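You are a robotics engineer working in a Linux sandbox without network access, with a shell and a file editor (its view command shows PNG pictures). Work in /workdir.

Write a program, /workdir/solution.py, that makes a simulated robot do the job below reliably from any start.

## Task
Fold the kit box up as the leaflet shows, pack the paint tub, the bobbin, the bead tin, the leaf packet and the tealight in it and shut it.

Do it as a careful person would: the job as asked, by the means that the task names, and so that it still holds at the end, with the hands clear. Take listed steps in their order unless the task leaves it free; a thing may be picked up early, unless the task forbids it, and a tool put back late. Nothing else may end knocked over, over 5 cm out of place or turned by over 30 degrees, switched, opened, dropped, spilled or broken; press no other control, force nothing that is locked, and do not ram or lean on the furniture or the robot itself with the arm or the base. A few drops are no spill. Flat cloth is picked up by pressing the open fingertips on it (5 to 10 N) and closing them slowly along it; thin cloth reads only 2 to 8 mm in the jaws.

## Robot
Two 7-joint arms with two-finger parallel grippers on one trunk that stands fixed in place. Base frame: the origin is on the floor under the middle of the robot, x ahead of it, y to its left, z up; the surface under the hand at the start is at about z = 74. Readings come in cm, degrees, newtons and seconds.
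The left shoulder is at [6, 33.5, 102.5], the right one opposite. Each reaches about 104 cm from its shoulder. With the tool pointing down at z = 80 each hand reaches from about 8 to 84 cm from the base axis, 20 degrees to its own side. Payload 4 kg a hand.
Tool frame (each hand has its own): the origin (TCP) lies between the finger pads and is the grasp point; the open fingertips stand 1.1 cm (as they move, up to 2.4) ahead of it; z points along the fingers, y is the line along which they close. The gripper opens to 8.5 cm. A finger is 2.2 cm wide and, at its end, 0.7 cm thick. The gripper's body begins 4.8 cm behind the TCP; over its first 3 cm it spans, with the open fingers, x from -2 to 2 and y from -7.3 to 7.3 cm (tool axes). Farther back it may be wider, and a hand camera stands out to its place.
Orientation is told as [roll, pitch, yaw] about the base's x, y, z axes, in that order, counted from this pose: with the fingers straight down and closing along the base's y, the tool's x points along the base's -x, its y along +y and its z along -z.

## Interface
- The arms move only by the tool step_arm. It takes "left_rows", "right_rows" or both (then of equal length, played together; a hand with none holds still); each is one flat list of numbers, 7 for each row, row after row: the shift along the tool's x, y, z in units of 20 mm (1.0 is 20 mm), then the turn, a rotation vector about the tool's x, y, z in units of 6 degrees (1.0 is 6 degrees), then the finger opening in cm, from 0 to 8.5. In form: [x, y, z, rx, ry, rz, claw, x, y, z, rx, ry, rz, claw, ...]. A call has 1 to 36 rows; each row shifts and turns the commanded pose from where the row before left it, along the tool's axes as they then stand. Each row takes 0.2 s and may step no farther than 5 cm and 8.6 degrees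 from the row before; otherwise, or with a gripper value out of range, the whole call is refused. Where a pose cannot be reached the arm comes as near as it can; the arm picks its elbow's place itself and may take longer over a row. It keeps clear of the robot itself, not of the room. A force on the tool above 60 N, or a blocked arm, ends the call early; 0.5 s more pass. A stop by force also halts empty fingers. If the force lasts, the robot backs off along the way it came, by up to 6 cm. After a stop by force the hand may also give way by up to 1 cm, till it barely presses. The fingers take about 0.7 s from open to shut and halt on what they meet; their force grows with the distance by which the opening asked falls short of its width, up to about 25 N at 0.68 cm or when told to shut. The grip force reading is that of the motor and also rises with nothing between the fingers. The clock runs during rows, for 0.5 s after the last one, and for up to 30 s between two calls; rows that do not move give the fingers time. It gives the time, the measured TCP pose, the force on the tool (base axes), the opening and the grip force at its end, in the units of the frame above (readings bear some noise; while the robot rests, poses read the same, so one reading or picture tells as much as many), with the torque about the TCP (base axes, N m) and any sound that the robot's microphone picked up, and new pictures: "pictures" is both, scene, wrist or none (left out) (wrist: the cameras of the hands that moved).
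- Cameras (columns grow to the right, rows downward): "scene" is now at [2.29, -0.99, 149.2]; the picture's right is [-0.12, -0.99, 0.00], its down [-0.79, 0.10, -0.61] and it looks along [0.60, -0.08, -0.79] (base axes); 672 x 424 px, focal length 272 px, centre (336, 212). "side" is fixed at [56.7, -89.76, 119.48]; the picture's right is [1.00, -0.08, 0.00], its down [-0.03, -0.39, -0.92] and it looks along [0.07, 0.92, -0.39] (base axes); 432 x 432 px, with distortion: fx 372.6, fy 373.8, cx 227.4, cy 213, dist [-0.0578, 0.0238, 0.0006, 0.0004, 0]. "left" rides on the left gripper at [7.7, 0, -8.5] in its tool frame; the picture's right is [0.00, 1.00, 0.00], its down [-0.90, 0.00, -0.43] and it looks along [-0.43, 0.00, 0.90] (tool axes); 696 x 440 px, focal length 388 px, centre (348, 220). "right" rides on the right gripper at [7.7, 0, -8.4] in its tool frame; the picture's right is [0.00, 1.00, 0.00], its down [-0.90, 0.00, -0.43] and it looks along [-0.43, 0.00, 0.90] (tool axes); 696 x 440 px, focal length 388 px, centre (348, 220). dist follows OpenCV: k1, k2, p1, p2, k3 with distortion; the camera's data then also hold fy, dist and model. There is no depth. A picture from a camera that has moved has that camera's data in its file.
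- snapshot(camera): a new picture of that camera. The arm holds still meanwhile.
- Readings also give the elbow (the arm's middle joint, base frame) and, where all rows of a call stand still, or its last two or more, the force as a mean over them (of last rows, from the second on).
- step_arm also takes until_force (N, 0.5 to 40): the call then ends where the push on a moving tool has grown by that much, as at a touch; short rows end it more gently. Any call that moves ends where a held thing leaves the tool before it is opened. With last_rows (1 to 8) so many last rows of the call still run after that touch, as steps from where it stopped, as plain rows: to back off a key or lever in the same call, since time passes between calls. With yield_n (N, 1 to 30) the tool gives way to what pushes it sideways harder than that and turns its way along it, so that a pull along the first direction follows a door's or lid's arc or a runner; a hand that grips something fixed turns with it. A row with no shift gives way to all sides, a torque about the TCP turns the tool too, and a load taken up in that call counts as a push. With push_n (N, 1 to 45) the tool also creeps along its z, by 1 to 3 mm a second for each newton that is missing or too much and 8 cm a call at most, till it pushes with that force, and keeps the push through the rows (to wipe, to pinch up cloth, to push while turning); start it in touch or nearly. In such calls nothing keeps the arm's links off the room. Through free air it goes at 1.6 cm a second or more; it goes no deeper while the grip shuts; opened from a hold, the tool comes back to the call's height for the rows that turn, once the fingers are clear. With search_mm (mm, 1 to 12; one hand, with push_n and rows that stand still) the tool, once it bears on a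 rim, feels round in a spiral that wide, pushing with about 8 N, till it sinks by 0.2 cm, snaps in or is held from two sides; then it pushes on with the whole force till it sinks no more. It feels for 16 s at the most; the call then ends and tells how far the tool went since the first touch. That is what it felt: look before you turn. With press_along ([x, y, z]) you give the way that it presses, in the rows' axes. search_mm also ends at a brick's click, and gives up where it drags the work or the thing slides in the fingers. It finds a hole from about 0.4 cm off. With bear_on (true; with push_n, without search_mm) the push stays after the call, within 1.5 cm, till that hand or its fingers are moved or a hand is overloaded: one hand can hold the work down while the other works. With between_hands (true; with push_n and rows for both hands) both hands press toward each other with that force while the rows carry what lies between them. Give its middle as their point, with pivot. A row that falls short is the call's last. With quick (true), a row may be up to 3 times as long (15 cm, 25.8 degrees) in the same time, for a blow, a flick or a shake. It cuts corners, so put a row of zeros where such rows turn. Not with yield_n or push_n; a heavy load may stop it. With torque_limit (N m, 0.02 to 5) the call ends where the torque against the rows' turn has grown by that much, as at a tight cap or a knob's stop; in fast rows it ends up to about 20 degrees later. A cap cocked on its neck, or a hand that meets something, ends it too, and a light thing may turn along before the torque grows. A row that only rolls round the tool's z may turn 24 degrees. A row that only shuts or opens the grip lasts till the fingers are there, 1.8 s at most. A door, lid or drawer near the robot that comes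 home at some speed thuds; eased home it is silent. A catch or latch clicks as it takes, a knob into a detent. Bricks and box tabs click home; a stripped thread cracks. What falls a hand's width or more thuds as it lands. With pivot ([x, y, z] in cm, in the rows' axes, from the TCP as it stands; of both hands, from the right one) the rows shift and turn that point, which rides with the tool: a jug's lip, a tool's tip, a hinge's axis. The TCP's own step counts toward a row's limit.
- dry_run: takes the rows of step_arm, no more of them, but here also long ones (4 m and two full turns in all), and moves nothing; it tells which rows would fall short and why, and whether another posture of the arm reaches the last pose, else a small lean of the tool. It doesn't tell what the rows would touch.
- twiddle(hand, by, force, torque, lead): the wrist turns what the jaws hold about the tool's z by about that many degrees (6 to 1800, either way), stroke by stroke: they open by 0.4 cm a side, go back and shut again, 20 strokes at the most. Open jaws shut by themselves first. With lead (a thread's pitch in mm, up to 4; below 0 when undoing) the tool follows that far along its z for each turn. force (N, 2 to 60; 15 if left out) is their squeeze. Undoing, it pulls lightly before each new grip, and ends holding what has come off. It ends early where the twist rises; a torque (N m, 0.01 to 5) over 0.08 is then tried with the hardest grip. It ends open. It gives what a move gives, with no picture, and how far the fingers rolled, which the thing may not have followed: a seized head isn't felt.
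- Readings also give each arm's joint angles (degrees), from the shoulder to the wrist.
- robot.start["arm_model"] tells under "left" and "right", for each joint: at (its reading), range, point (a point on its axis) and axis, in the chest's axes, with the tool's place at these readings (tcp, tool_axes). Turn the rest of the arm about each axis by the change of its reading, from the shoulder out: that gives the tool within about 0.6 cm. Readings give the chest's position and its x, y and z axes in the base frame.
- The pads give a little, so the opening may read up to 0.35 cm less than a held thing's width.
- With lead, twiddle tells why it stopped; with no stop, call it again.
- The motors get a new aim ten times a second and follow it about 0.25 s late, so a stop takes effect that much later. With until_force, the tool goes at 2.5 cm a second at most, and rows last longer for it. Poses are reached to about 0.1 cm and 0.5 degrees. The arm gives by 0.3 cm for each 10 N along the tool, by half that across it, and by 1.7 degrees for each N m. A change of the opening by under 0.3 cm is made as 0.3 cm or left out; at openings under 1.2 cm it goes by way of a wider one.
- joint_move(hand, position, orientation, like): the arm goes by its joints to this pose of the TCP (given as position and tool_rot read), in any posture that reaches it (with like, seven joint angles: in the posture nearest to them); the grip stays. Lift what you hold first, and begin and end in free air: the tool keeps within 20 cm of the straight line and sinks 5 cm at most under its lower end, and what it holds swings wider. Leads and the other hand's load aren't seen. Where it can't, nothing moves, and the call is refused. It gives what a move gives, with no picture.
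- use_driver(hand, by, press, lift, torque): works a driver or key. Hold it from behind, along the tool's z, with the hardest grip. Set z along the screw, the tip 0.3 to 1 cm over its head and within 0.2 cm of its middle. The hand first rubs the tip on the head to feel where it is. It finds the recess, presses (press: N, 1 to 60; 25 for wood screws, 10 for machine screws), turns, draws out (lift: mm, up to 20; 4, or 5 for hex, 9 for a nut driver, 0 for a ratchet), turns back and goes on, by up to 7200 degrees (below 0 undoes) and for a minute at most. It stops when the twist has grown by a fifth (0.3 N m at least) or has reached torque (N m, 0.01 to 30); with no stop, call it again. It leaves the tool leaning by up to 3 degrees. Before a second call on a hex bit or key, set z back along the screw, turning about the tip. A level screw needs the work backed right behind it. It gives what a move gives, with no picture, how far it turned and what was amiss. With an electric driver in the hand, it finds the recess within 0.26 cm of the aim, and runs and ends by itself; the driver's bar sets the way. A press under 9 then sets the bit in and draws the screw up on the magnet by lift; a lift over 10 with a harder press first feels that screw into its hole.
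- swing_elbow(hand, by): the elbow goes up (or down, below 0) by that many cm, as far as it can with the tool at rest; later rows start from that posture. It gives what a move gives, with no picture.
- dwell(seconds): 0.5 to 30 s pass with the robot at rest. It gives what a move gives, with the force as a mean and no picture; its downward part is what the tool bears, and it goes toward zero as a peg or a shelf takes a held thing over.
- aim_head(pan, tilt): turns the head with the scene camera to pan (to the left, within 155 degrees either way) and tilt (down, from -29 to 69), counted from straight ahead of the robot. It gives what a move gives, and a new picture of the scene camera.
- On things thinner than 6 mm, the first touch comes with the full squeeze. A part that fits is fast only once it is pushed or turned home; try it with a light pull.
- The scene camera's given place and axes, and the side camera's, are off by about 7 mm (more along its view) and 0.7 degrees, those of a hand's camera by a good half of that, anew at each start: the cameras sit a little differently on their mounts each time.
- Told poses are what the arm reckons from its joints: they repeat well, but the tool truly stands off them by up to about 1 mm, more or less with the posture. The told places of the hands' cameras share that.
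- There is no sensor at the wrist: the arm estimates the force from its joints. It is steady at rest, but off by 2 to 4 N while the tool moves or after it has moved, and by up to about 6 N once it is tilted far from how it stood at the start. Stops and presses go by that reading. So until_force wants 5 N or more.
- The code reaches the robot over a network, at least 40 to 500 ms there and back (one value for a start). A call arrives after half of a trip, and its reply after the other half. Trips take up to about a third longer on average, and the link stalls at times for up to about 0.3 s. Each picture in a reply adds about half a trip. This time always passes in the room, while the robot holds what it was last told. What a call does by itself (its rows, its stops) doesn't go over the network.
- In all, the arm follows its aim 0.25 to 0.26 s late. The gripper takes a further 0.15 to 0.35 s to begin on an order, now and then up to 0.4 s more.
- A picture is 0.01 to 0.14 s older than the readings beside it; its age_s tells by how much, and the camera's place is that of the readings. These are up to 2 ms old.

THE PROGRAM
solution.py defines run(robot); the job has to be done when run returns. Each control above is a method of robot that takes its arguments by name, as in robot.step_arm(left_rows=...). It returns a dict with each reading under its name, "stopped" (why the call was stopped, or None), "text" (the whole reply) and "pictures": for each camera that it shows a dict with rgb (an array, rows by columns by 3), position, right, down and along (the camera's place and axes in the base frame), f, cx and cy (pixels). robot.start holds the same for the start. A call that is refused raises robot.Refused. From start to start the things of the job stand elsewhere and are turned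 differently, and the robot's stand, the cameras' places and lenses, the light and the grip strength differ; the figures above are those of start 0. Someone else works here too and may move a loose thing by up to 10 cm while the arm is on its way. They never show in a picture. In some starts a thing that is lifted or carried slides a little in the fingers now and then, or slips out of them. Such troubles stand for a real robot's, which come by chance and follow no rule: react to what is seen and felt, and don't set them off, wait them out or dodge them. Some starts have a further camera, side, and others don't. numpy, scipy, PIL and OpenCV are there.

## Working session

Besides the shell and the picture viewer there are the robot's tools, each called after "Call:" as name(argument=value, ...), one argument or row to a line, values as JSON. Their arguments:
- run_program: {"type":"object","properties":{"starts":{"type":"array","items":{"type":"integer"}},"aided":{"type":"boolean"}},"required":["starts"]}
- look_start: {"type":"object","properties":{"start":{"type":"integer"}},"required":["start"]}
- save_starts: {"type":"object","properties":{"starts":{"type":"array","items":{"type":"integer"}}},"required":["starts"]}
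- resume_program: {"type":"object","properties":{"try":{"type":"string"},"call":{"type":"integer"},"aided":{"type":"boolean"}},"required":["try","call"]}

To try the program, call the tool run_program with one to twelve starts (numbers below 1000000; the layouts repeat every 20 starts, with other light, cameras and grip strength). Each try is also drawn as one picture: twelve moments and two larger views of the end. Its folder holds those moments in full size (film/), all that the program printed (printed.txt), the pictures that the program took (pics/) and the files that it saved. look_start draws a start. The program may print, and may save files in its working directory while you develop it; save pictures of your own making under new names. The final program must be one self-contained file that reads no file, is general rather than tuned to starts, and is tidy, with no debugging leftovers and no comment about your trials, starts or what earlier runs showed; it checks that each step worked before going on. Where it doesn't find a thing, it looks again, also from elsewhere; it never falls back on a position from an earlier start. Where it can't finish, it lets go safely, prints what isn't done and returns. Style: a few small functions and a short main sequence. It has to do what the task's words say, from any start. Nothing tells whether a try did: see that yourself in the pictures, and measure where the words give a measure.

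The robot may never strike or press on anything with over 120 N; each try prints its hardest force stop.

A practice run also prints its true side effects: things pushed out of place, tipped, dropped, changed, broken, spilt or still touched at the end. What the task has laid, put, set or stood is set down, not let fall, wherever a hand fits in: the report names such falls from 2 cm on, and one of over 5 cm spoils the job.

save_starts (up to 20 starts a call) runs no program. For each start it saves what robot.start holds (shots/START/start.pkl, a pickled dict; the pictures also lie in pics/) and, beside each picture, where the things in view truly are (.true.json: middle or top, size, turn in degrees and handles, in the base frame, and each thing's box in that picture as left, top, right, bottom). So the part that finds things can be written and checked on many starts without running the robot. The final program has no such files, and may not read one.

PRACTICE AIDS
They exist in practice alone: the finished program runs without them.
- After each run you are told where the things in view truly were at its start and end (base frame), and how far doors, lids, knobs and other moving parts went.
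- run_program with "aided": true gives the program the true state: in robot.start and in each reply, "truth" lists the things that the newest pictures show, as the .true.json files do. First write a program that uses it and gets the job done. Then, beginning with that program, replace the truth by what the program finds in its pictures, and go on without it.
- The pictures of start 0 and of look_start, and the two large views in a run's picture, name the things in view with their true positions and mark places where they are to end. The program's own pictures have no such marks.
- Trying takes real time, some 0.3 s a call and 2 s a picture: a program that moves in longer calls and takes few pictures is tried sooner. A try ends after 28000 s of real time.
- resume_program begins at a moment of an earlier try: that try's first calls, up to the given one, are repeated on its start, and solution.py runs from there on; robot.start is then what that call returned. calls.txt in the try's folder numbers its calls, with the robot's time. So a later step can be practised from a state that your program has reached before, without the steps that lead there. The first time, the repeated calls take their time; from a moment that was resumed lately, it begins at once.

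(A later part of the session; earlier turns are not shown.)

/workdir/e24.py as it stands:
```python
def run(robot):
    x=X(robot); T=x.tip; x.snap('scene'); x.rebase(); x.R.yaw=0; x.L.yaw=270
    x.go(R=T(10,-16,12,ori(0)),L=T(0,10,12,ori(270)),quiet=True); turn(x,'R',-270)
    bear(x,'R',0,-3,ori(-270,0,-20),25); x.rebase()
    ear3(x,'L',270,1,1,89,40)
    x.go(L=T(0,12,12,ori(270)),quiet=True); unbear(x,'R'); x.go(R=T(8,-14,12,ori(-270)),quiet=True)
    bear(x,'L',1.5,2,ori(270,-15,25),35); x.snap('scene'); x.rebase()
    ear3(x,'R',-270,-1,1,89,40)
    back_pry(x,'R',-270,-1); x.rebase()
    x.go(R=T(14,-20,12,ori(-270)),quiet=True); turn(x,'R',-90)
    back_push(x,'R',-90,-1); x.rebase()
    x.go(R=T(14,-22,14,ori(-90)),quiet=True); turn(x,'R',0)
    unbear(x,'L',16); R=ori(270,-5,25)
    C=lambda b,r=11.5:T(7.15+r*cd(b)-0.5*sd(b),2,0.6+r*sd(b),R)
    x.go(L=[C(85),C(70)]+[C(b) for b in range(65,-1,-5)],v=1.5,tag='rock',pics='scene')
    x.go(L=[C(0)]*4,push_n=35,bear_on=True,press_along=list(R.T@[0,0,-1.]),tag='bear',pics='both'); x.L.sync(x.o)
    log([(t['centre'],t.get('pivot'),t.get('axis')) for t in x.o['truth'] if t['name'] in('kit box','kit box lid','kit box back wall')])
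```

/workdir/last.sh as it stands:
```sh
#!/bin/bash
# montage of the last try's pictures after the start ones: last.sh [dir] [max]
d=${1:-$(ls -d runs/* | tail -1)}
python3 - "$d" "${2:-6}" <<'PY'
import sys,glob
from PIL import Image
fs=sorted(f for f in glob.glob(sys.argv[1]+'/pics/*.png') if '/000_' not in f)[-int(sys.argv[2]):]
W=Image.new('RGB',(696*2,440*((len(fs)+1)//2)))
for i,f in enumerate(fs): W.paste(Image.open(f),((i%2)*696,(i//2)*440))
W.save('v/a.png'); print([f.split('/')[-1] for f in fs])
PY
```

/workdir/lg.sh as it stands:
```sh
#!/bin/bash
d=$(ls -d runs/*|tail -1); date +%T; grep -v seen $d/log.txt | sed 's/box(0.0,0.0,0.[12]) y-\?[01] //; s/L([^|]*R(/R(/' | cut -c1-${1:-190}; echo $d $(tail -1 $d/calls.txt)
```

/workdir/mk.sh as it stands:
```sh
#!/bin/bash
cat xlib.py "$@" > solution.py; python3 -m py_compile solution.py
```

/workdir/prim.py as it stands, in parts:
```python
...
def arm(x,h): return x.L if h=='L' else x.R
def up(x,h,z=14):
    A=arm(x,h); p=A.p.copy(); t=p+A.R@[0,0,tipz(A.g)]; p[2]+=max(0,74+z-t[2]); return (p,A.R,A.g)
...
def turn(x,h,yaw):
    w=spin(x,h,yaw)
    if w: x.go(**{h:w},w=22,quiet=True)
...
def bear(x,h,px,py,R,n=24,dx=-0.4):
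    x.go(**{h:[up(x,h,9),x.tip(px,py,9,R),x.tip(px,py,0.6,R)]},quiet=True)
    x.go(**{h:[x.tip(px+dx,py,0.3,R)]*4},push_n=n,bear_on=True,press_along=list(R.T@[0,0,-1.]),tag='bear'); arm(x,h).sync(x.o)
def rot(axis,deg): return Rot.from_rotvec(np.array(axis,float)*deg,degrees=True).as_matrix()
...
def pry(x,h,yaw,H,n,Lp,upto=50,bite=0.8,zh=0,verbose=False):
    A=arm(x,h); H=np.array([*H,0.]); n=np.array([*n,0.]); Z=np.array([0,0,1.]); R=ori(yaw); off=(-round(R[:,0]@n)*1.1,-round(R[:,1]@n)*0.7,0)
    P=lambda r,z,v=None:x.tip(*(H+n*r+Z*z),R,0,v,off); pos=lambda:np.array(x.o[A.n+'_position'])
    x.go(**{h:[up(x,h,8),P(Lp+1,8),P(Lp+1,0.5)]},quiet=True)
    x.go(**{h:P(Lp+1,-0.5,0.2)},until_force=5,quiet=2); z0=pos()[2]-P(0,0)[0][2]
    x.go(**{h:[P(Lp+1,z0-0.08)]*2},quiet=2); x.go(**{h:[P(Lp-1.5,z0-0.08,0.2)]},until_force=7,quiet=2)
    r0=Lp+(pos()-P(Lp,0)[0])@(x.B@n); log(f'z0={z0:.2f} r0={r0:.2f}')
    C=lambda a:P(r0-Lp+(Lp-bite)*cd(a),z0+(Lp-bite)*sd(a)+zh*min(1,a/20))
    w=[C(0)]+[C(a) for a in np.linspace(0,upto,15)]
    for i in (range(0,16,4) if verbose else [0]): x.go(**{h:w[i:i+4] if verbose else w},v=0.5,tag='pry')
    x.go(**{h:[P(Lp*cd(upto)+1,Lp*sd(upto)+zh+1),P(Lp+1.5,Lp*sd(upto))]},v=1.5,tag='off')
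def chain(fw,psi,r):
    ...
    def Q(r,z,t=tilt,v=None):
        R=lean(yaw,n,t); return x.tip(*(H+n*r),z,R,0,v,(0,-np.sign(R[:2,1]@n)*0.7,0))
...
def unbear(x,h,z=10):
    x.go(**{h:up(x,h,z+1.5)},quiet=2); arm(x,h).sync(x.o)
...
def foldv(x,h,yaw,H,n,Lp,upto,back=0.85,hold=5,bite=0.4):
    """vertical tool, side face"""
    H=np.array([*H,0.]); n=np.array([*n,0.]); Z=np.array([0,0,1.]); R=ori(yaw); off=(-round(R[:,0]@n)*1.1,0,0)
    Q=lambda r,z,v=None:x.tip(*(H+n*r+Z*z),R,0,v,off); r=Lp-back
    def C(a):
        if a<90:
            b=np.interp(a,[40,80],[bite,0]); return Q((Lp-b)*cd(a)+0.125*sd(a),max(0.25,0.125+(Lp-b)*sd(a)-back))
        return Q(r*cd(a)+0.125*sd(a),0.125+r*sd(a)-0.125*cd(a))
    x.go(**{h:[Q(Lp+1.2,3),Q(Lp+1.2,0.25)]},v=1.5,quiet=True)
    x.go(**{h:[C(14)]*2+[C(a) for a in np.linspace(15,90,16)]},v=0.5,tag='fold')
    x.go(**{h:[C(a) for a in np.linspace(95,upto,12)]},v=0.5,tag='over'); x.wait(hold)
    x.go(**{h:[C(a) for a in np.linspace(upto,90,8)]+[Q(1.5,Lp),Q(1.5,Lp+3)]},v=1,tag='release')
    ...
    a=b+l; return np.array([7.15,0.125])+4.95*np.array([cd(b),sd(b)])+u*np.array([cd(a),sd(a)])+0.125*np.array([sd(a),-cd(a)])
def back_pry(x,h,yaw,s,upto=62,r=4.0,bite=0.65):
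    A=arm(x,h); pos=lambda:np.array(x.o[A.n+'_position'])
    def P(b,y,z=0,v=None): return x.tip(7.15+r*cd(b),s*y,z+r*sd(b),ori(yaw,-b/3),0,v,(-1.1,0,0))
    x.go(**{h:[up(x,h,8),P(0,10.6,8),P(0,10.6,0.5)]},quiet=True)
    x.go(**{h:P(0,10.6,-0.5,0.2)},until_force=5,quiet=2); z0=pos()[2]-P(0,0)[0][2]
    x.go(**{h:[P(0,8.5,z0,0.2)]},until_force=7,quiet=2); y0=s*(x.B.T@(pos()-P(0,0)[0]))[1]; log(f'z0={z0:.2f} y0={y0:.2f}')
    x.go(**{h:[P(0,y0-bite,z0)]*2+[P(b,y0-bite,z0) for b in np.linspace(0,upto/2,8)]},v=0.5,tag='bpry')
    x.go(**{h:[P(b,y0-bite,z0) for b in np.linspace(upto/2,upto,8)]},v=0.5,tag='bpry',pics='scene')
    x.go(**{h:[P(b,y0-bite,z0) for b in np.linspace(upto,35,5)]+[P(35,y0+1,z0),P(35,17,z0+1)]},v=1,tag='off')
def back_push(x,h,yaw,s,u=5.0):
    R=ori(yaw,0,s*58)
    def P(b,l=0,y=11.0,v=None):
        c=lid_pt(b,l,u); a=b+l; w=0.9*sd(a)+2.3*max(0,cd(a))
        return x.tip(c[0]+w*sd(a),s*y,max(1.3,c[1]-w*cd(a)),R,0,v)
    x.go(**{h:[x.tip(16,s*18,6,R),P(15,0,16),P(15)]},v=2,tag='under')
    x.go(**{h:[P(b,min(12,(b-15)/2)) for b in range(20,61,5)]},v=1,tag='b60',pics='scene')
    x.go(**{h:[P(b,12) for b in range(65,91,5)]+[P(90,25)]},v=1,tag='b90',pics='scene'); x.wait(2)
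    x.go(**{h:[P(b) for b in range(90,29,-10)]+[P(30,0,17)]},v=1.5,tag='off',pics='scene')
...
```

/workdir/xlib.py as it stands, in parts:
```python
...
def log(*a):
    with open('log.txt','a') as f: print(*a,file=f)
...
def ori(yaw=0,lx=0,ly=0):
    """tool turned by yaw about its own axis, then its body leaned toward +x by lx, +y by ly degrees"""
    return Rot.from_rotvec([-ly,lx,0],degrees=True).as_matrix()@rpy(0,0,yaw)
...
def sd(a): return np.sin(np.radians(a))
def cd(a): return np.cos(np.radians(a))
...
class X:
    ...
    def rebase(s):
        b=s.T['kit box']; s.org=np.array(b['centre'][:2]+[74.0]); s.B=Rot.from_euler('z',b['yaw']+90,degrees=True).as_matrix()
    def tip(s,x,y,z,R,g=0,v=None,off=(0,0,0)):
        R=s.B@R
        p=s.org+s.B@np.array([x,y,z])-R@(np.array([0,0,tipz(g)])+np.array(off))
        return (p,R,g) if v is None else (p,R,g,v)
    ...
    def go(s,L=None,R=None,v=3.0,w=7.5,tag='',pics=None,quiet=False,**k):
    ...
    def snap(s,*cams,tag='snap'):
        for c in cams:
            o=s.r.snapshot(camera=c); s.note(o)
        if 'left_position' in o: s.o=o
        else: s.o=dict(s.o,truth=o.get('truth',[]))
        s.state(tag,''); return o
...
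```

```bash
cd /workdir; ./lg.sh 300; ./last.sh "" 6
```

```text
08:08:32
[snap] #0 | LS=89 RS=90 LBE=73 RBE=67 FW=89 WT=87 IW=92  
[bear] #4 R(-0.00,-2.96,0.61) e(0.4,0.0,0.3) F(-0.9,-3.5,25.3) |   
[ear] #6 L(3.13,7.33,1.95) F(0.5,-3.0,1.8) | LBE=166  
[release] #7 L(9.50,6.35,8.03) F(0.1,-1.0,0.3) | LBE=93  
[bear] #12 L(1.61,2.12,0.65) e(0.5,0.1,0.3) F(-5.5,7.6,34.5) |   
[snap] #12 |   
[ear] #14 R(3.15,-7.28,1.88) F(0.8,1.7,-1.0) | RBE=165 box(0.1,0.0,0.1) y-1  
[release] #15 R(9.51,-6.30,8.03) F(0.5,0.0,-0.9) | RBE=94 box(0.1,0.0,0.1) y-1  
z0=-0.00 y0=9.74
[bpry] #19 R(10.52,-10.13,2.03) F(1.2,0.1,-1.4) |  box(0.1,-0.1,0.1) y-1  
[bpry] #20 R(9.05,-10.11,3.46) F(1.2,0.4,-0.4) |  box(0.1,-0.1,0.1) y-1  
[off] #21 R(10.48,-18.01,3.21) F(0.5,0.6,-0.9) |  box(0.1,-0.1,0.1) y-1  
[under] #24 R(17.45,-10.92,1.23) F(0.4,0.7,1.5) |   
[b60] #25 R(12.78,-11.05,8.62) F(1.1,1.0,-0.3) |   
[b90] #26 R(5.92,-11.02,9.97) F(0.7,-0.4,-0.2) |   
[wait] #27 R(5.92,-11.02,9.96) F(0.6,-0.5,-0.2) |   
[off] #28 R(17.15,-16.93,2.82) F(0.8,-0.2,0.5) |   
[rock] #32 L(18.61,1.96,0.59) F(0.0,-1.3,2.9) |  box(-0.1,0.1,0.2) y-1  
[bear] #33 L(18.64,1.90,0.53) F(-8.9,7.3,29.1) |   
[([45.8, -18.1, 74.2], None, None), ([64.5, -18.5, 74.1], [57.8, -18.3, 74.1], [-0.02, -1.0, 0.0]), ([55.4, -18.3, 74.1], [52.9, -18.2, 74.2], [-0.02, -1.0, 0.0])]
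runs/044_start9 150 411.9 s step_arm
['185_scene.png', '186_scene.png', '188_scene.png', '192_scene.png', '193_left.png', '193_scene.png']
```

```bash
cd /workdir; sed -n '128,136p' runs/044_start9/calls.txt; cat > e25.py <<'E'
def run(robot):
    x=X(robot); T=x.tip; x.rebase(); x.R.yaw=-270; x.L.yaw=270; h='R'; yaw=-270; s=-1
    A=arm(x,h); pos=lambda:np.array(x.o[A.n+'_position'])
    for r,bite in ((4.0,0.65),):
        def P(b,y,z=0,v=None): return x.tip(7.15+r*cd(b),s*y,z+r*sd(b),ori(yaw,-b/3),0,v,(-1.1,0,0))
        x.go(**{h:[up(x,h,8),P(0,10.6,8),P(0,10.6,0.5)]},quiet=True)
        x.go(**{h:P(0,10.6,-0.5,0.2)},until_force=5,tag='table'); z0=pos()[2]-P(0,0)[0][2]
        x.go(**{h:[P(0,8.5,z0,0.2)]},until_force=7,tag='edge',pics='wrist'); y0=s*(x.B.T@(pos()-P(0,0)[0]))[1]; log(f'z0={z0:.2f} y0={y0:.2f}')
        x.go(**{h:[P(0,y0-bite/2,z0)]*2},tag='bite',pics='wrist')
        x.go(**{h:[P(0,y0-bite,z0)]*2},tag='bite',pics='wrist')
        for b in (2,4,6,9,14): x.go(**{h:P(b,y0-bite,z0)},v=0.1,tag=f'b{b}',pics='wrist')
E
./mk.sh prim.py e25.py
```

```text
128 343.7 s step_arm
129 344.1 s snapshot
130 346.4 s step_arm
131 352.6 s step_arm
132 355.8 s step_arm
133 358.1 s step_arm
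134 360.0 s step_arm
135 362.7 s step_arm
136 365.7 s step_arm
```

Call:
resume_program(
  try="044_start9",
  call=131,
  aided=true,
)

```text
start 9: the program ran to its end; ended at 371 s after 10 calls; force stops 0; side effects: kit box is still touched; kit box back is still touched; picture: runs/045_start9/film.png
truly, at the start (base frame, cm): kit box middle [52.5, -18.0, 74.1], turned -90.0 degrees; paint tub middle [61.0, 16.0, 76.4], turned -90.0 degrees; kit box inside top [52.7, -18.0, 74.3], turned -90.0 degrees; bobbin middle [61.0, 6.0, 76.1], turned -90.0 degrees; bead tin middle [53.5, 11.0, 76.0], turned -90.0 degrees; leaf packet middle [46.0, 16.0, 75.9], turned -90.0 degrees; tealight middle [46.0, 5.5, 76.4], turned -90.0 degrees; kit box right side middle [52.5, -30.1, 74.1], turned to 0.0 degrees (shut 90.0, open 0.0); kit box right front ear middle [42.8, -30.1, 74.1], turned to -0.0 degrees (shut 90.0, open 0.0); goods work board middle [53.5, 11.0, 74.4], turned -90.0 degrees; kit box front wall middle [42.9, -18.0, 74.1], turned to -0.0 degrees (shut 90.0, open 0.0); kit box wall top middle [40.1, -18.0, 74.1], turned to -0.0 degrees (shut 90.0, open 0.0); kit box inner wall middle [37.4, -18.0, 74.1], turned to -0.0 degrees (shut 90.0, open 0.0); kit box right back ear middle [62.1, -30.1, 74.1], turned to 0.0 degrees (shut 90.0, open 0.0); kit box back wall middle [62.2, -18.0, 74.1], turned to -0.0 degrees (shut 90.0, open 0.0); kit box left side middle [52.5, -5.9, 74.1], turned to 0.0 degrees (shut 90.0, open 0.0)
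truly, at the end (base frame, cm): kit box middle [45.8, -18.0, 74.1], turned -91.0 degrees; paint tub middle [61.0, 16.0, 76.4], turned -90.0 degrees; kit box inside top [46.0, -18.0, 74.3], turned -91.0 degrees; bobbin middle [61.0, 6.0, 76.1], turned -90.0 degrees; leaf packet middle [46.0, 16.0, 75.9], turned -90.0 degrees; kit box right back ear middle [52.4, -25.0, 76.6], turned to 94.1 degrees (shut 90.0, open 0.0); kit box left side middle [46.0, -8.4, 76.6], turned to 89.3 degrees (shut 90.0, open 0.0); kit box left back ear middle [52.6, -11.2, 76.6], turned to 93.1 degrees (shut 90.0, open 0.0); kit box right lid wing middle [64.5, -29.4, 76.2], turned to 0.0 degrees (shut 90.0, open 0.0); kit box inner wall middle [39.4, -18.0, 76.7], turned to 91.9 degrees (shut 90.0, open 0.0); kit box wall top middle [39.0, -17.9, 79.1], turned to 87.3 degrees (shut 90.0, open 0.0); kit box front wall middle [38.7, -17.9, 76.6], turned to 89.4 degrees (shut 90.0, open 0.0); kit box back wall middle [55.4, -18.2, 74.6], turned to 9.7 degrees (shut 90.0, open 0.0); kit box right side middle [45.7, -27.7, 76.6], turned to 90.3 degrees (shut 90.0, open 0.0); kit box lid middle [64.4, -18.3, 76.1], turned to -0.0 degrees (shut 90.0, open 0.0); kit box lid flap middle [72.9, -18.4, 77.6], turned to 0.0 degrees (shut 90.0, open 0.0)
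truly, parts that move: kit box right side turns from 90 (shut) to 0 (open) degrees: 0 at the start, 0 to 90.3 on the way, 90.3 at the end; kit box right front ear turns from 90 (shut) to 0 (open) degrees: -0 at the start, -0 to -0 on the way, -0 at the end; kit box front wall turns from 90 (shut) to 0 (open) degrees: -0 at the start, -0 to 89.4 on the way, 89.4 at the end; kit box wall top turns from 90 (shut) to 0 (open) degrees: -0 at the start, -0 to 87.3 on the way, 87.3 at the end; kit box inner wall turns from 90 (shut) to 0 (open) degrees: -0 at the start, -0 to 91.9 on the way, 91.9 at the end; kit box right back ear turns from 90 (shut) to 0 (open) degrees: 0 at the start, 0 to 165.3 on the way, 94.1 at the end; kit box back wall turns from 90 (shut) to 0 (open) degrees: -0 at the start, -0.1 to 9.7 on the way, 9.7 at the end; kit box left side turns from 90 (shut) to 0 (open) degrees: 0 at the start, 0 to 89.3 on the way, 89.3 at the end
```

```bash
cd /workdir; ./lg.sh 300; ./last.sh "" 4
```

```text
08:10:59
[table] #2 R(11.10,-11.78,-0.02) e(-0.0,-0.1,0.5) F(1.3,-0.3,0.5) | LS=89 RS=90 LBE=93 RBE=94 FW=89 WT=87 IW=92 box(0.0,-0.1,0.1) y-1 stopped in row 5 (right hand): the force on the tool changed by as muc 
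[edge] #3 R(11.08,-10.87,-0.02) e(-0.1,-1.2,0.0) F(1.0,-1.4,0.5) |  box(0.0,-0.1,0.1) y-1 stopped in row 8 (right hand): the force on the tool changed by as muc 
z0=-0.02 y0=9.75
[bite] #4 R(11.10,-10.86,-0.03) e(-0.1,-0.3,-0.0) F(-1.5,-4.6,1.5) |  box(0.0,-0.1,0.1) y-1  
[bite] #5 R(11.12,-10.85,-0.03) e(-0.1,-0.6,-0.0) F(-2.1,-9.1,1.6) |  box(0.0,-0.1,0.1) y-1  
[b2] #6 R(11.16,-10.83,0.01) e(-0.0,-0.6,-0.1) F(0.4,-8.7,-2.1) |  box(0.0,-0.1,0.1) y-1  
[b4] #7 R(11.16,-10.83,0.16) e(0.0,-0.6,-0.1) F(0.7,-7.3,-3.0) | BW=2 box(0.0,-0.1,0.1) y-1  
[b6] #8 R(11.19,-10.78,0.27) e(0.0,-0.6,-0.1) F(1.3,-7.2,-3.5) | BW=4 box(0.0,-0.1,0.1) y-1  
[b9] #9 R(11.16,-10.77,0.45) e(0.0,-0.6,-0.2) F(3.9,-7.4,-5.1) | BW=6  
[b14] #10 R(11.14,-10.78,0.75) e(0.1,-0.6,-0.2) F(3.3,-7.8,-4.5) | BW=10  
runs/045_start9 141 370.5 s step_arm
['182_right.png', '183_right.png', '184_right.png', '185_right.png']
```

```bash
cd /workdir; python3 - <<'E'
s=open('prim.py').read()
s=s.replace("upto=62,r=4.0,bite=0.65","upto=56,r=4.3,bite=1.1")
s=s.replace("""    x.go(**{h:[P(0,y0-bite,z0)]*2+[P(b,y0-bite,z0) for b in np.linspace(0,upto/2,8)]},v=0.5,tag='bpry')
    x.go(**{h:[P(b,y0-bite,z0) for b in np.linspace(upto/2,upto,8)]},v=0.5,tag='bpry',pics='scene')""",
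"""    x.go(**{h:[P(0,y0-bite,z0)]*2+[P(b,y0-bite,z0) for b in np.linspace(0,18,10)]},v=0.3,tag='bpry')
    x.go(**{h:[P(b,y0-bite,z0) for b in np.linspace(20,36,7)]},v=0.5,tag='bpry')
    x.go(**{h:[P(b,y0-bite,z0) for b in np.linspace(38,upto,7)]},v=0.5,tag='bpry',pics='scene')""")
open('prim.py','w').write(s)
s=open('e24.py').read().split('\n')
open('e26.py','w').write('\n'.join([s[0],"    x=X(robot); T=x.tip; x.rebase(); x.R.yaw=-270; x.L.yaw=270"]+s[8:]))
E
cat e26.py; ./mk.sh prim.py e26.py
```

```text
def run(robot):
    x=X(robot); T=x.tip; x.rebase(); x.R.yaw=-270; x.L.yaw=270
    back_pry(x,'R',-270,-1); x.rebase()
    x.go(R=T(14,-20,12,ori(-270)),quiet=True); turn(x,'R',-90)
    back_push(x,'R',-90,-1); x.rebase()
    x.go(R=T(14,-22,14,ori(-90)),quiet=True); turn(x,'R',0)
    unbear(x,'L',16); R=ori(270,-5,25)
    C=lambda b,r=11.5:T(7.15+r*cd(b)-0.5*sd(b),2,0.6+r*sd(b),R)
    x.go(L=[C(85),C(70)]+[C(b) for b in range(65,-1,-5)],v=1.5,tag='rock',pics='scene')
    x.go(L=[C(0)]*4,push_n=35,bear_on=True,press_along=list(R.T@[0,0,-1.]),tag='bear',pics='both'); x.L.sync(x.o)
    log([(t['centre'],t.get('pivot'),t.get('axis')) for t in x.o['truth'] if t['name'] in('kit box','kit box lid','kit box back wall')])
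```

Call:
resume_program(
  try="044_start9",
  call=131,
  aided=true,
)

```text
start 9: the program ran to its end; ended at 411 s after 19 calls; force stops 0; side effects: kit box lid is still touched; picture: runs/046_start9/film.png
truly, at the start (base frame, cm): kit box middle [52.5, -18.0, 74.1], turned -90.0 degrees; paint tub middle [61.0, 16.0, 76.4], turned -90.0 degrees; kit box inside top [52.7, -18.0, 74.3], turned -90.0 degrees; bobbin middle [61.0, 6.0, 76.1], turned -90.0 degrees; bead tin middle [53.5, 11.0, 76.0], turned -90.0 degrees; leaf packet middle [46.0, 16.0, 75.9], turned -90.0 degrees; tealight middle [46.0, 5.5, 76.4], turned -90.0 degrees; kit box right side middle [52.5, -30.1, 74.1], turned to 0.0 degrees (shut 90.0, open 0.0); kit box right front ear middle [42.8, -30.1, 74.1], turned to -0.0 degrees (shut 90.0, open 0.0); goods work board middle [53.5, 11.0, 74.4], turned -90.0 degrees; kit box front wall middle [42.9, -18.0, 74.1], turned to -0.0 degrees (shut 90.0, open 0.0); kit box wall top middle [40.1, -18.0, 74.1], turned to -0.0 degrees (shut 90.0, open 0.0); kit box inner wall middle [37.4, -18.0, 74.1], turned to -0.0 degrees (shut 90.0, open 0.0); kit box right back ear middle [62.1, -30.1, 74.1], turned to 0.0 degrees (shut 90.0, open 0.0); kit box back wall middle [62.2, -18.0, 74.1], turned to -0.0 degrees (shut 90.0, open 0.0); kit box left side middle [52.5, -5.9, 74.1], turned to 0.0 degrees (shut 90.0, open 0.0)
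truly, at the end (base frame, cm): kit box middle [46.0, -18.2, 74.2], turned -91.0 degrees; paint tub middle [61.0, 16.0, 76.4], turned -90.0 degrees; kit box inside top [46.2, -18.2, 74.3], turned -91.0 degrees; bobbin middle [61.0, 6.0, 76.1], turned -90.0 degrees; bead tin middle [53.5, 11.0, 76.0], turned -90.0 degrees; leaf packet middle [46.0, 16.0, 75.9], turned -90.0 degrees; tealight middle [46.0, 5.5, 76.4], turned -90.0 degrees; kit box lid middle [64.8, -18.6, 74.1], turned to 0.0 degrees (shut 90.0, open 0.0); kit box left lid wing middle [65.2, -7.5, 74.2], turned to 0.1 degrees (shut 90.0, open 0.0); kit box back wall middle [55.7, -18.4, 74.1], turned to -0.0 degrees (shut 90.0, open 0.0); kit box lid flap middle [73.4, -18.7, 74.1], turned to 0.1 degrees (shut 90.0, open 0.0); kit box left back ear middle [52.8, -11.4, 76.6], turned to 93.1 degrees (shut 90.0, open 0.0); kit box right lid wing middle [64.9, -29.6, 74.1], turned to 0.0 degrees (shut 90.0, open 0.0); kit box right back ear middle [52.5, -25.2, 76.6], turned to 94.1 degrees (shut 90.0, open 0.0); kit box left side middle [46.2, -8.6, 76.6], turned to 89.3 degrees (shut 90.0, open 0.0); kit box right side middle [45.9, -27.9, 76.6], turned to 90.3 degrees (shut 90.0, open 0.0)
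truly, parts that move: kit box right side turns from 90 (shut) to 0 (open) degrees: 0 at the start, 0 to 90.3 on the way, 90.3 at the end; kit box right front ear turns from 90 (shut) to 0 (open) degrees: -0 at the start, -0 to -0 on the way, -0 at the end; kit box front wall turns from 90 (shut) to 0 (open) degrees: -0 at the start, -0 to 89.4 on the way, 89.4 at the end; kit box wall top turns from 90 (shut) to 0 (open) degrees: -0 at the start, -0 to 87.3 on the way, 87.3 at the end; kit box inner wall turns from 90 (shut) to 0 (open) degrees: -0 at the start, -0 to 91.9 on the way, 91.9 at the end; kit box right back ear turns from 90 (shut) to 0 (open) degrees: 0 at the start, 0 to 165.3 on the way, 94.1 at the end; kit box back wall turns from 90 (shut) to 0 (open) degrees: -0 at the start, -0.1 to 13.9 on the way, -0 at the end; kit box left side turns from 90 (shut) to 0 (open) degrees: 0 at the start, 0 to 89.3 on the way, 89.3 at the end
```

```bash
cd /workdir; ./lg.sh 300; ./last.sh "" 6
```

```text
08:13:30
z0=-0.02 y0=9.75
[bpry] #4 R(11.47,-10.64,1.07) e(0.2,-0.8,-0.2) F(4.8,-12.0,-4.9) | LS=89 RS=90 LBE=93 RBE=94 FW=89 WT=87 IW=92 BW=14 box(0.1,0.0,0.1) y0  
[bpry] #5 R(10.67,-9.69,2.52) F(0.7,0.5,-0.9) | BW=0 box(0.1,0.0,0.1) y0  
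[bpry] #6 R(9.52,-9.75,3.52) F(0.5,0.2,-0.6) |  box(0.1,0.0,0.1) y0  
[off] #7 R(10.70,-18.08,3.43) F(0.7,0.4,-0.7) |  box(0.1,0.0,0.1) y-1  
[under] #10 R(17.49,-10.88,1.32) F(1.7,-2.3,0.7) |  box(0.0,-0.1,0.1) y-1  
[b60] #11 R(12.86,-11.02,8.70) F(0.8,-1.5,0.1) |  box(0.0,-0.1,0.1) y-1  
[b90] #12 R(5.93,-10.98,9.95) F(1.0,-0.5,-1.1) |  box(0.0,-0.1,0.1) y-1  
[wait] #13 R(5.93,-10.92,10.00) F(0.8,-1.3,-0.3) |  box(0.0,-0.1,0.1) y-1  
[off] #14 R(17.06,-16.94,2.87) F(0.5,-0.1,-1.0) |  box(0.0,-0.1,0.1) y-1  
[rock] #18 L(18.60,1.99,0.65) F(-0.8,-0.4,-0.6) |   
[bear] #19 L(18.74,1.84,0.54) F(-8.1,6.8,26.3) |  box(0.1,-0.1,0.2) y-1  
[([46.0, -18.2, 74.2], None, None), ([64.8, -18.6, 74.1], [58.1, -18.4, 74.1], [-0.02, -1.0, 0.0]), ([55.7, -18.4, 74.1], [53.2, -18.4, 74.2], [-0.02, -1.0, 0.0])]
runs/046_start9 150 410.7 s step_arm
['187_scene.png', '188_scene.png', '190_scene.png', '194_scene.png', '195_left.png', '195_scene.png']
```

```bash
cd /workdir
python3 - <<'E'
s=open('prim.py').read()
s=s.replace("def back_push(x,h,yaw,s,u=5.0):","def back_push(x,h,yaw,s,u=8.0):").replace("P(15,0,16),P(15)]","P(5,0,16),P(5)]").replace("P(b,min(12,(b-15)/2)) for b in range(20,61,5)","P(b,min(12,(b-5)/2)) for b in range(10,61,5)")
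open('prim.py','w').write(s)
s=open('e26.py').read()
s=s.replace("    back_pry(x,'R',-270,-1); x.rebase()\n    x.go(R=T(14,-20,12,ori(-270)),quiet=True)","    x.go(R=T(24,-6,10,ori(-270)),quiet=True); turn(x,'R',-180)\n    pry(x,'R',-180,(7.15,0),(1,0),22.25,42,bite=0.5,verbose=True); x.snap('scene'); x.rebase()\n    x.go(R=[T(29,-18,17,ori(-180)),T(20,-20,12,ori(-180))],quiet=True)")
open('e26.py','w').write(s)
E
./mk.sh prim.py e26.py
```

```text
(no output)
```

Call:
resume_program(
  try="044_start9",
  call=131,
  aided=true,
)

```text
start 9: the program crashed; ended at 381 s after 11 calls; force stops 0; side effects: kit box is still touched; picture: runs/047_start9/film.png
truly, at the start (base frame, cm): kit box middle [52.5, -18.0, 74.1], turned -90.0 degrees; paint tub middle [61.0, 16.0, 76.4], turned -90.0 degrees; kit box inside top [52.7, -18.0, 74.3], turned -90.0 degrees; bobbin middle [61.0, 6.0, 76.1], turned -90.0 degrees; bead tin middle [53.5, 11.0, 76.0], turned -90.0 degrees; leaf packet middle [46.0, 16.0, 75.9], turned -90.0 degrees; tealight middle [46.0, 5.5, 76.4], turned -90.0 degrees; kit box right side middle [52.5, -30.1, 74.1], turned to 0.0 degrees (shut 90.0, open 0.0); kit box right front ear middle [42.8, -30.1, 74.1], turned to -0.0 degrees (shut 90.0, open 0.0); goods work board middle [53.5, 11.0, 74.4], turned -90.0 degrees; kit box front wall middle [42.9, -18.0, 74.1], turned to -0.0 degrees (shut 90.0, open 0.0); kit box wall top middle [40.1, -18.0, 74.1], turned to -0.0 degrees (shut 90.0, open 0.0); kit box inner wall middle [37.4, -18.0, 74.1], turned to -0.0 degrees (shut 90.0, open 0.0); kit box right back ear middle [62.1, -30.1, 74.1], turned to 0.0 degrees (shut 90.0, open 0.0); kit box back wall middle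 [62.2, -18.0, 74.1], turned to -0.0 degrees (shut 90.0, open 0.0); kit box left side middle [52.5, -5.9, 74.1], turned to 0.0 degrees (shut 90.0, open 0.0)
truly, at the end (base frame, cm): kit box middle [45.8, -18.2, 74.1], turned -91.0 degrees; paint tub middle [61.0, 16.0, 76.4], turned -90.0 degrees; kit box inside top [45.9, -18.2, 74.3], turned -91.0 degrees; bobbin middle [61.0, 6.0, 76.1], turned -90.0 degrees; bead tin middle [53.5, 11.0, 76.0], turned -90.0 degrees; leaf packet middle [46.0, 16.0, 75.9], turned -90.0 degrees; tealight middle [46.0, 5.5, 76.4], turned -90.0 degrees; kit box left side middle [46.0, -8.5, 76.6], turned to 89.3 degrees (shut 90.0, open 0.0); kit box left back ear middle [52.6, -11.4, 76.6], turned to 93.1 degrees (shut 90.0, open 0.0); kit box inner wall middle [39.3, -18.0, 76.7], turned to 91.9 degrees (shut 90.0, open 0.0); kit box wall top middle [38.9, -18.0, 79.1], turned to 87.3 degrees (shut 90.0, open 0.0); kit box front wall middle [38.6, -18.0, 76.6], turned to 89.4 degrees (shut 90.0, open 0.0); kit box back wall middle [55.4, -18.4, 74.1], turned to 0.0 degrees (shut 90.0, open 0.0); kit box right back ear middle [52.2, -25.2, 76.6], turned to 93.5 degrees (shut 90.0, open 0.0); kit box right side middle [45.5, -27.8, 76.6], turned to 90.3 degrees (shut 90.0, open 0.0); kit box lid flap middle [73.0, -18.8, 76.0], turned to 1.1 degrees (shut 90.0, open 0.0)
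truly, parts that move: kit box right side turns from 90 (shut) to 0 (open) degrees: 0 at the start, 0 to 90.3 on the way, 90.3 at the end; kit box right front ear turns from 90 (shut) to 0 (open) degrees: -0 at the start, -0 to -0 on the way, -0 at the end; kit box front wall turns from 90 (shut) to 0 (open) degrees: -0 at the start, -0 to 89.4 on the way, 89.4 at the end; kit box wall top turns from 90 (shut) to 0 (open) degrees: -0 at the start, -0 to 87.3 on the way, 87.3 at the end; kit box inner wall turns from 90 (shut) to 0 (open) degrees: -0 at the start, -0 to 91.9 on the way, 91.9 at the end; kit box right back ear turns from 90 (shut) to 0 (open) degrees: 0 at the start, 0 to 165.3 on the way, 93.5 at the end; kit box back wall turns from 90 (shut) to 0 (open) degrees: -0 at the start, -0 to 8.8 on the way, 0 at the end; kit box left side turns from 90 (shut) to 0 (open) degrees: 0 at the start, 0 to 89.3 on the way, 89.3 at the end
unreachable off
```

```bash
cd /workdir; ./lg.sh 300; ./last.sh "" 6
```

```text
08:15:59
z0=-0.00 r0=22.27
[pry] #7 R(30.38,-0.10,2.37) e(0.4,-0.1,0.1) F(11.8,-1.3,-1.8) | LS=89 RS=90 LBE=93 RBE=94 FW=89 WT=87 IW=92 BW=2 LID=5 box(0.0,-0.1,0.1) y-1  
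[pry] #8 R(29.31,-0.15,6.87) e(0.3,-0.2,0.1) F(9.8,-1.7,1.4) | BW=7 LID=13 FL=3 box(0.0,-0.1,0.1) y-1  
[pry] #9 R(27.24,-0.13,10.90) F(5.7,-1.2,0.7) | BW=9 LID=26 box(0.0,-0.1,0.1) y-1  
[pry] #10 R(24.41,0.05,14.44) F(2.0,0.0,-0.6) | BW=0 LID=7 FL=1 box(0.0,-0.1,0.1) y-1  
[off] #11 R(29.53,-0.01,15.05) e(-2.5,0.0,0.2) F(0.7,1.2,-0.3) |  box(0.0,-0.2,0.1) y-1  ['right hand out of reach, approached as far as the arm can: row 6 (row 6: joint 4 at its end (1 is at the shoulder); short by 1.2 cm and 0.0 degrees)']
runs/047_start9 142 381.0 s step_arm
['175_right.png']
```

```bash
cd /workdir
cat >> prim.py <<'E'
def tip_tray(x,h,Y,bite=0.55):
    R=ori(0); B=np.array([7.15,0,0.125])
    def P(t,d): return x.tip(*(B+rot([0,1,0],t)@(np.array([-7.3+d,Y,2.2])-B)),R,0,None,(-1.1,0,0))
    x.go(**{h:[up(x,h,9),x.tip(-10,Y,9,R),P(0,-1.2),P(0,-1.2)]},quiet=True)
    x.go(**{h:[P(0,0),P(0,bite),P(0,bite)]+[P(t,bite) for t in range(2,21,2)]},v=0.5,tag='t20')
    x.go(**{h:[P(t,bite) for t in range(24,57,4)]},v=1,tag='t56',pics='scene')
    x.go(**{h:[P(t,bite) for t in range(60,93,4)]+[P(92,bite)]*10},v=1,tag='t92',pics='scene')
    x.go(**{h:[P(t,bite*0.6) for t in range(88,55,-4)]+[P(56,-1),P(56,-4)]},v=1,tag='off',pics='scene')
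def flap_up(x,h,yaw,H,n,Lp,upto):
    pry(x,h,yaw,H,n,Lp,bite=0.7); foldv(x,h,yaw,H,n,Lp,upto,hold=3)
def lid_base(x):
    t=x.T['kit box lid']; a=np.array(t['axis']); x.B=np.array([[-a[1],-a[0],0],[a[0],-a[1],0],[0,0,1.]]); x.B[:2,:2]/=np.hypot(a[0],a[1])
    x.org=np.array(t['pivot'][:2]+[74.0])-x.B@[12.1,0,0]
E
python3 - <<'E'
s=open('/workdir/prim.py').read()
s=s.replace("x.go(**{h:[P(Lp+1,z0-0.08)]*2},quiet=2); x.go(**{h:[P(Lp-1.5,z0-0.08,0.2)]},until_force=7,quiet=2)","x.go(**{h:[P(Lp-1.5,z0,0.2)]},until_force=7,quiet=2)")
open('/workdir/prim.py','w').write(s)
E
cat > e27.py <<'E'
def run(robot):
    x=X(robot); T=x.tip; x.rebase(); x.R.yaw=-270; x.L.yaw=270
    x.go(R=T(-6,-10,12,ori(-270)),quiet=True); turn(x,'R',0); unbear(x,'L')
    bear(x,'L',18,1.5,ori(270,0,25),35,0); x.snap('scene'); x.rebase()
    tip_tray(x,'R',-1); lid_base(x); log(x.org,x.B[0])
    x.go(R=[T(0,-12,22,ori(0)),T(22,-12,22,ori(0)),T(28,-4,14,ori(0))],pics='both',tag='look')
    flap_up(x,'R',0,(25.4,0),(1,0),4.0,172)
    x.go(R=T(22,-12,14,ori(0)),quiet=True); turn(x,'R',-270); x.snap('right'); lid_base(x)
    flap_up(x,'R',-270,(19,-9.2),(0,-1),4.1,158)
    bear(x,'R',18,-4,ori(-270,0,-20),35,0); unbear(x,'L'); x.go(L=T(19,12,12,ori(270)),pics='both',tag='look'); lid_base(x)
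    flap_up(x,'L',270,(19,9.2),(0,1),4.1,158)
    x.go(L=T(16,14,18,ori(270,0,10)),pics='both',tag='look')
E
./mk.sh prim.py e27.py
```

```text
(no output)
```

Call:
resume_program(
  try="044_start9",
  call=131,
  aided=true,
)

```text
start 9: the program crashed; ended at 392 s after 13 calls; force stops 0; side effects: kit box lid is still touched; picture: runs/048_start9/film.png
truly, at the start (base frame, cm): kit box middle [52.5, -18.0, 74.1], turned -90.0 degrees; paint tub middle [61.0, 16.0, 76.4], turned -90.0 degrees; kit box inside top [52.7, -18.0, 74.3], turned -90.0 degrees; bobbin middle [61.0, 6.0, 76.1], turned -90.0 degrees; bead tin middle [53.5, 11.0, 76.0], turned -90.0 degrees; leaf packet middle [46.0, 16.0, 75.9], turned -90.0 degrees; tealight middle [46.0, 5.5, 76.4], turned -90.0 degrees; kit box right side middle [52.5, -30.1, 74.1], turned to 0.0 degrees (shut 90.0, open 0.0); kit box right front ear middle [42.8, -30.1, 74.1], turned to -0.0 degrees (shut 90.0, open 0.0); goods work board middle [53.5, 11.0, 74.4], turned -90.0 degrees; kit box front wall middle [42.9, -18.0, 74.1], turned to -0.0 degrees (shut 90.0, open 0.0); kit box wall top middle [40.1, -18.0, 74.1], turned to -0.0 degrees (shut 90.0, open 0.0); kit box inner wall middle [37.4, -18.0, 74.1], turned to -0.0 degrees (shut 90.0, open 0.0); kit box right back ear middle [62.1, -30.1, 74.1], turned to 0.0 degrees (shut 90.0, open 0.0); kit box back wall middle [62.2, -18.0, 74.1], turned to -0.0 degrees (shut 90.0, open 0.0); kit box left side middle [52.5, -5.9, 74.1], turned to 0.0 degrees (shut 90.0, open 0.0)
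truly, at the end (base frame, cm): kit box middle [47.8, -18.3, 78.8], turned -92.0 degrees; paint tub middle [61.0, 16.0, 76.4], turned -90.0 degrees; kit box inside top [48.0, -18.3, 78.8], turned -92.0 degrees; bobbin middle [61.0, 6.0, 76.1], turned -90.0 degrees; bead tin middle [53.5, 11.0, 76.0], turned -90.0 degrees; leaf packet middle [46.0, 16.0, 75.9], turned -90.0 degrees; tealight middle [46.0, 5.5, 76.4], turned -90.0 degrees; kit box lid middle [64.8, -18.7, 74.1], turned to 0.0 degrees (shut 90.0, open 0.0); kit box left lid wing middle [65.4, -7.7, 74.2], turned to 0.3 degrees (shut 90.0, open 0.0); kit box back wall middle [55.7, -18.5, 74.1], turned to 40.1 degrees (shut 90.0, open 0.0); kit box lid flap middle [73.5, -18.9, 74.1], turned to 0.0 degrees (shut 90.0, open 0.0); kit box left back ear middle [54.7, -11.5, 76.3], turned to 91.8 degrees (shut 90.0, open 0.0); kit box right back ear middle [54.3, -25.4, 76.4], turned to 93.2 degrees (shut 90.0, open 0.0); kit box right lid wing middle [64.8, -29.8, 74.2], turned to 0.1 degrees (shut 90.0, open 0.0); kit box left side middle [49.6, -8.6, 80.7], turned to 89.2 degrees (shut 90.0, open 0.0); box leaflet middle [95.9, -18.5, 87.3], turned -93.0 degrees
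truly, parts that move: kit box right side turns from 90 (shut) to 0 (open) degrees: 0 at the start, 0 to 90.3 on the way, 89.1 at the end; kit box right front ear turns from 90 (shut) to 0 (open) degrees: -0 at the start, -0 to -0 on the way, -0 at the end; kit box front wall turns from 90 (shut) to 0 (open) degrees: -0 at the start, -0 to 90.5 on the way, 89.4 at the end; kit box wall top turns from 90 (shut) to 0 (open) degrees: -0 at the start, -0 to 87.3 on the way, 87.2 at the end; kit box inner wall turns from 90 (shut) to 0 (open) degrees: -0 at the start, -0 to 92 on the way, 92 at the end; kit box right back ear turns from 90 (shut) to 0 (open) degrees: 0 at the start, 0 to 165.3 on the way, 93.2 at the end; kit box back wall turns from 90 (shut) to 0 (open) degrees: -0 at the start, -0 to 91 on the way, 40.1 at the end; kit box left side turns from 90 (shut) to 0 (open) degrees: 0 at the start, 0 to 89.3 on the way, 89.2 at the end
unreachable
```

```bash
cd /workdir; ./lg.sh 200; ./last.sh "" 12; python3 -c "
from PIL import Image; i=Image.open('v/a.png'); i.resize((i.width*6//10,i.height*6//10)).save('v/a.png')"
```

```text
08:18:45
[bear] #5 L(18.12,1.35,0.51) e(0.1,-0.1,0.2) F(-8.1,8.7,28.7) | RS=89 LBE=93 RBE=94 WT=87 IW=92 box(0.0,-0.1,0.2) y-1  
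[snap] #5 |  box(0.1,-0.2,0.2) y-1  
[t20] #7 R(-6.81,-1.14,6.89) e(-0.5,-0.1,0.1) F(-8.9,0.1,2.1) | FW=90 BW=14 LID=4 box(0.5,0.0,2.7) y-2 tilt18  
[t56] #8 R(-0.22,-1.17,13.19) e(-0.2,-0.2,0.4) F(-5.9,-2.7,8.3) | LBE=92 BW=55 LID=0 box(3.3,-0.1,6.0) y-2 tilt55  
[t92] #9 R(8.60,-1.26,14.57) e(-0.0,-0.2,0.6) F(-2.2,-3.9,9.8) | LS=89 LBE=101 FW=90 BW=91 box(7.5,-0.2,7.3) y-2 tilt91  
[off] #10 R(-2.53,-1.02,16.71) F(1.9,0.2,0.4) | LBE=92 RBE=93 BW=40 box(1.9,-0.1,4.8) y-2 tilt40  
[ 46.01 -18.14  74.  ] [1.   0.03 0.  ]
[look] #11 R(28.08,-4.14,14.00) F(1.1,-1.1,-0.2) |  box(1.8,-0.2,4.8) y-2 tilt40  
[] #12 R(31.03,-0.45,8.57) e(-0.5,-0.4,8.1) F(0.8,-0.2,-0.4) |  box(1.8,-0.2,4.8) y-2 tilt40  ['right hand out of reach, approached as far as the arm can: row 4 (row 4: joint 4 at its end (1 is at the
[] #12 R(31.03,-0.45,8.57) e(-0.5,-0.4,8.1) F(0.8,-0.2,-0.4) |  box(1.8,-0.2,4.8) y-2 tilt40  ['right hand out of reach, approached as far as the arm can: row 4 (row 4: joint 4 at its end (1 is at the
runs/048_start9 144 391.5 s step_arm
['175_right.png', '182_scene.png', '185_scene.png', '186_scene.png', '187_scene.png', '188_right.png', '188_scene.png']
```

```bash
cd /workdir
python3 - <<'E'
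s=open('/workdir/prim.py').read()
s=s.replace("x.go(**{h:[up(x,h,8),P(Lp+1,8),P(Lp+1,0.5)]},quiet=True)\n    x.go(**{h:P(Lp+1,-0.5,0.2)}","x.go(**{h:[P(Lp-0.5,7),P(Lp+0.6,2),P(Lp+0.6,0.6)]},quiet=True)\n    x.go(**{h:P(Lp+0.6,-0.5,0.2)}")
s=s.replace("P(Lp*cd(upto)+1,Lp*sd(upto)+zh+1),P(Lp+1.5,Lp*sd(upto))]","P(Lp*cd(upto)+1,Lp*sd(upto)+zh+0.5),P(Lp+0.5,Lp*sd(upto)-0.5)]")
s=s.replace("x.go(**{h:[Q(Lp+1.2,3),Q(Lp+1.2,0.25)]}","x.go(**{h:[Q(Lp+0.6,0.25)]}")
open('/workdir/prim.py','w').write(s)
s=open('/workdir/e27.py').read().split('\n')
open('/workdir/e28.py','w').write('\n'.join([s[0],"    x=X(robot,[46,-18,74]); T=x.tip; lid_base(x); x.R.yaw=0; x.L.yaw=270"]+s[6:]))
E
cat e28.py; tail -4 runs/048*/calls.txt; ./mk.sh prim.py e28.py
```

```text
def run(robot):
    x=X(robot,[46,-18,74]); T=x.tip; lid_base(x); x.R.yaw=0; x.L.yaw=270
    flap_up(x,'R',0,(25.4,0),(1,0),4.0,172)
    x.go(R=T(22,-12,14,ori(0)),quiet=True); turn(x,'R',-270); x.snap('right'); lid_base(x)
    flap_up(x,'R',-270,(19,-9.2),(0,-1),4.1,158)
    bear(x,'R',18,-4,ori(-270,0,-20),35,0); unbear(x,'L'); x.go(L=T(19,12,12,ori(270)),pics='both',tag='look'); lid_base(x)
    flap_up(x,'L',270,(19,9.2),(0,1),4.1,158)
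    x.go(L=T(16,14,18,ori(270,0,10)),pics='both',tag='look')
141 380.8 s step_arm
142 384.7 s step_arm
143 389.3 s step_arm
144 391.5 s step_arm
```

Call:
resume_program(
  try="048_start9",
  call=143,
  aided=true,
)

```text
start 9: the program crashed; ended at 485 s after 35 calls; force stops 0; side effects: kit box lid is still touched; kit box left dust is still touched; picture: runs/049_start9/film.png
truly, at the start (base frame, cm): kit box middle [52.5, -18.0, 74.1], turned -90.0 degrees; paint tub middle [61.0, 16.0, 76.4], turned -90.0 degrees; kit box inside top [52.7, -18.0, 74.3], turned -90.0 degrees; bobbin middle [61.0, 6.0, 76.1], turned -90.0 degrees; bead tin middle [53.5, 11.0, 76.0], turned -90.0 degrees; leaf packet middle [46.0, 16.0, 75.9], turned -90.0 degrees; tealight middle [46.0, 5.5, 76.4], turned -90.0 degrees; kit box right side middle [52.5, -30.1, 74.1], turned to 0.0 degrees (shut 90.0, open 0.0); kit box right front ear middle [42.8, -30.1, 74.1], turned to -0.0 degrees (shut 90.0, open 0.0); goods work board middle [53.5, 11.0, 74.4], turned -90.0 degrees; kit box front wall middle [42.9, -18.0, 74.1], turned to -0.0 degrees (shut 90.0, open 0.0); kit box wall top middle [40.1, -18.0, 74.1], turned to -0.0 degrees (shut 90.0, open 0.0); kit box inner wall middle [37.4, -18.0, 74.1], turned to -0.0 degrees (shut 90.0, open 0.0); kit box right back ear middle [62.1, -30.1, 74.1], turned to 0.0 degrees (shut 90.0, open 0.0); kit box back wall middle [62.2, -18.0, 74.1], turned to -0.0 degrees (shut 90.0, open 0.0); kit box left side middle [52.5, -5.9, 74.1], turned to 0.0 degrees (shut 90.0, open 0.0)
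truly, at the end (base frame, cm): kit box middle [47.9, -18.2, 78.8], turned -92.0 degrees; paint tub middle [61.0, 16.0, 76.4], turned -90.0 degrees; kit box inside top [48.2, -18.2, 78.8], turned -92.0 degrees; bobbin middle [61.0, 6.0, 76.1], turned -90.0 degrees; bead tin middle [53.5, 11.0, 76.0], turned -90.0 degrees; leaf packet middle [46.0, 16.0, 75.9], turned -90.0 degrees; tealight middle [46.0, 5.5, 76.4], turned -90.0 degrees; kit box left lid wing middle [65.5, -10.6, 75.7], turned to 122.9 degrees (shut 90.0, open 0.0); kit box right lid wing middle [65.0, -28.0, 76.0], turned to 89.9 degrees (shut 90.0, open 0.0); kit box lid middle [65.0, -18.8, 74.1], turned to 0.0 degrees (shut 90.0, open 0.0); kit box lid flap middle [71.7, -19.0, 76.2], turned to 87.5 degrees (shut 90.0, open 0.0); kit box right back ear middle [54.4, -25.4, 76.4], turned to 93.2 degrees (shut 90.0, open 0.0); kit box back wall middle [55.9, -18.5, 74.1], turned to 40.1 degrees (shut 90.0, open 0.0); kit box left back ear middle [54.9, -11.5, 76.3], turned to 91.8 degrees (shut 90.0, open 0.0); kit box left side middle [49.8, -8.6, 80.7], turned to 89.2 degrees (shut 90.0, open 0.0); kit box right side middle [49.2, -28.0, 80.7], turned to 89.1 degrees (shut 90.0, open 0.0)
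truly, parts that move: kit box right side turns from 90 (shut) to 0 (open) degrees: 0 at the start, 0 to 90.3 on the way, 89.1 at the end; kit box right front ear turns from 90 (shut) to 0 (open) degrees: -0 at the start, -0 to -0 on the way, -0 at the end; kit box front wall turns from 90 (shut) to 0 (open) degrees: -0 at the start, -0 to 90.5 on the way, 89.4 at the end; kit box wall top turns from 90 (shut) to 0 (open) degrees: -0 at the start, -0 to 87.3 on the way, 87.2 at the end; kit box inner wall turns from 90 (shut) to 0 (open) degrees: -0 at the start, -0 to 92 on the way, 92 at the end; kit box right back ear turns from 90 (shut) to 0 (open) degrees: 0 at the start, 0 to 165.3 on the way, 93.2 at the end; kit box back wall turns from 90 (shut) to 0 (open) degrees: -0 at the start, -0 to 91 on the way, 40.1 at the end; kit box left side turns from 90 (shut) to 0 (open) degrees: 0 at the start, 0 to 89.3 on the way, 89.2 at the end
unreachable over
```

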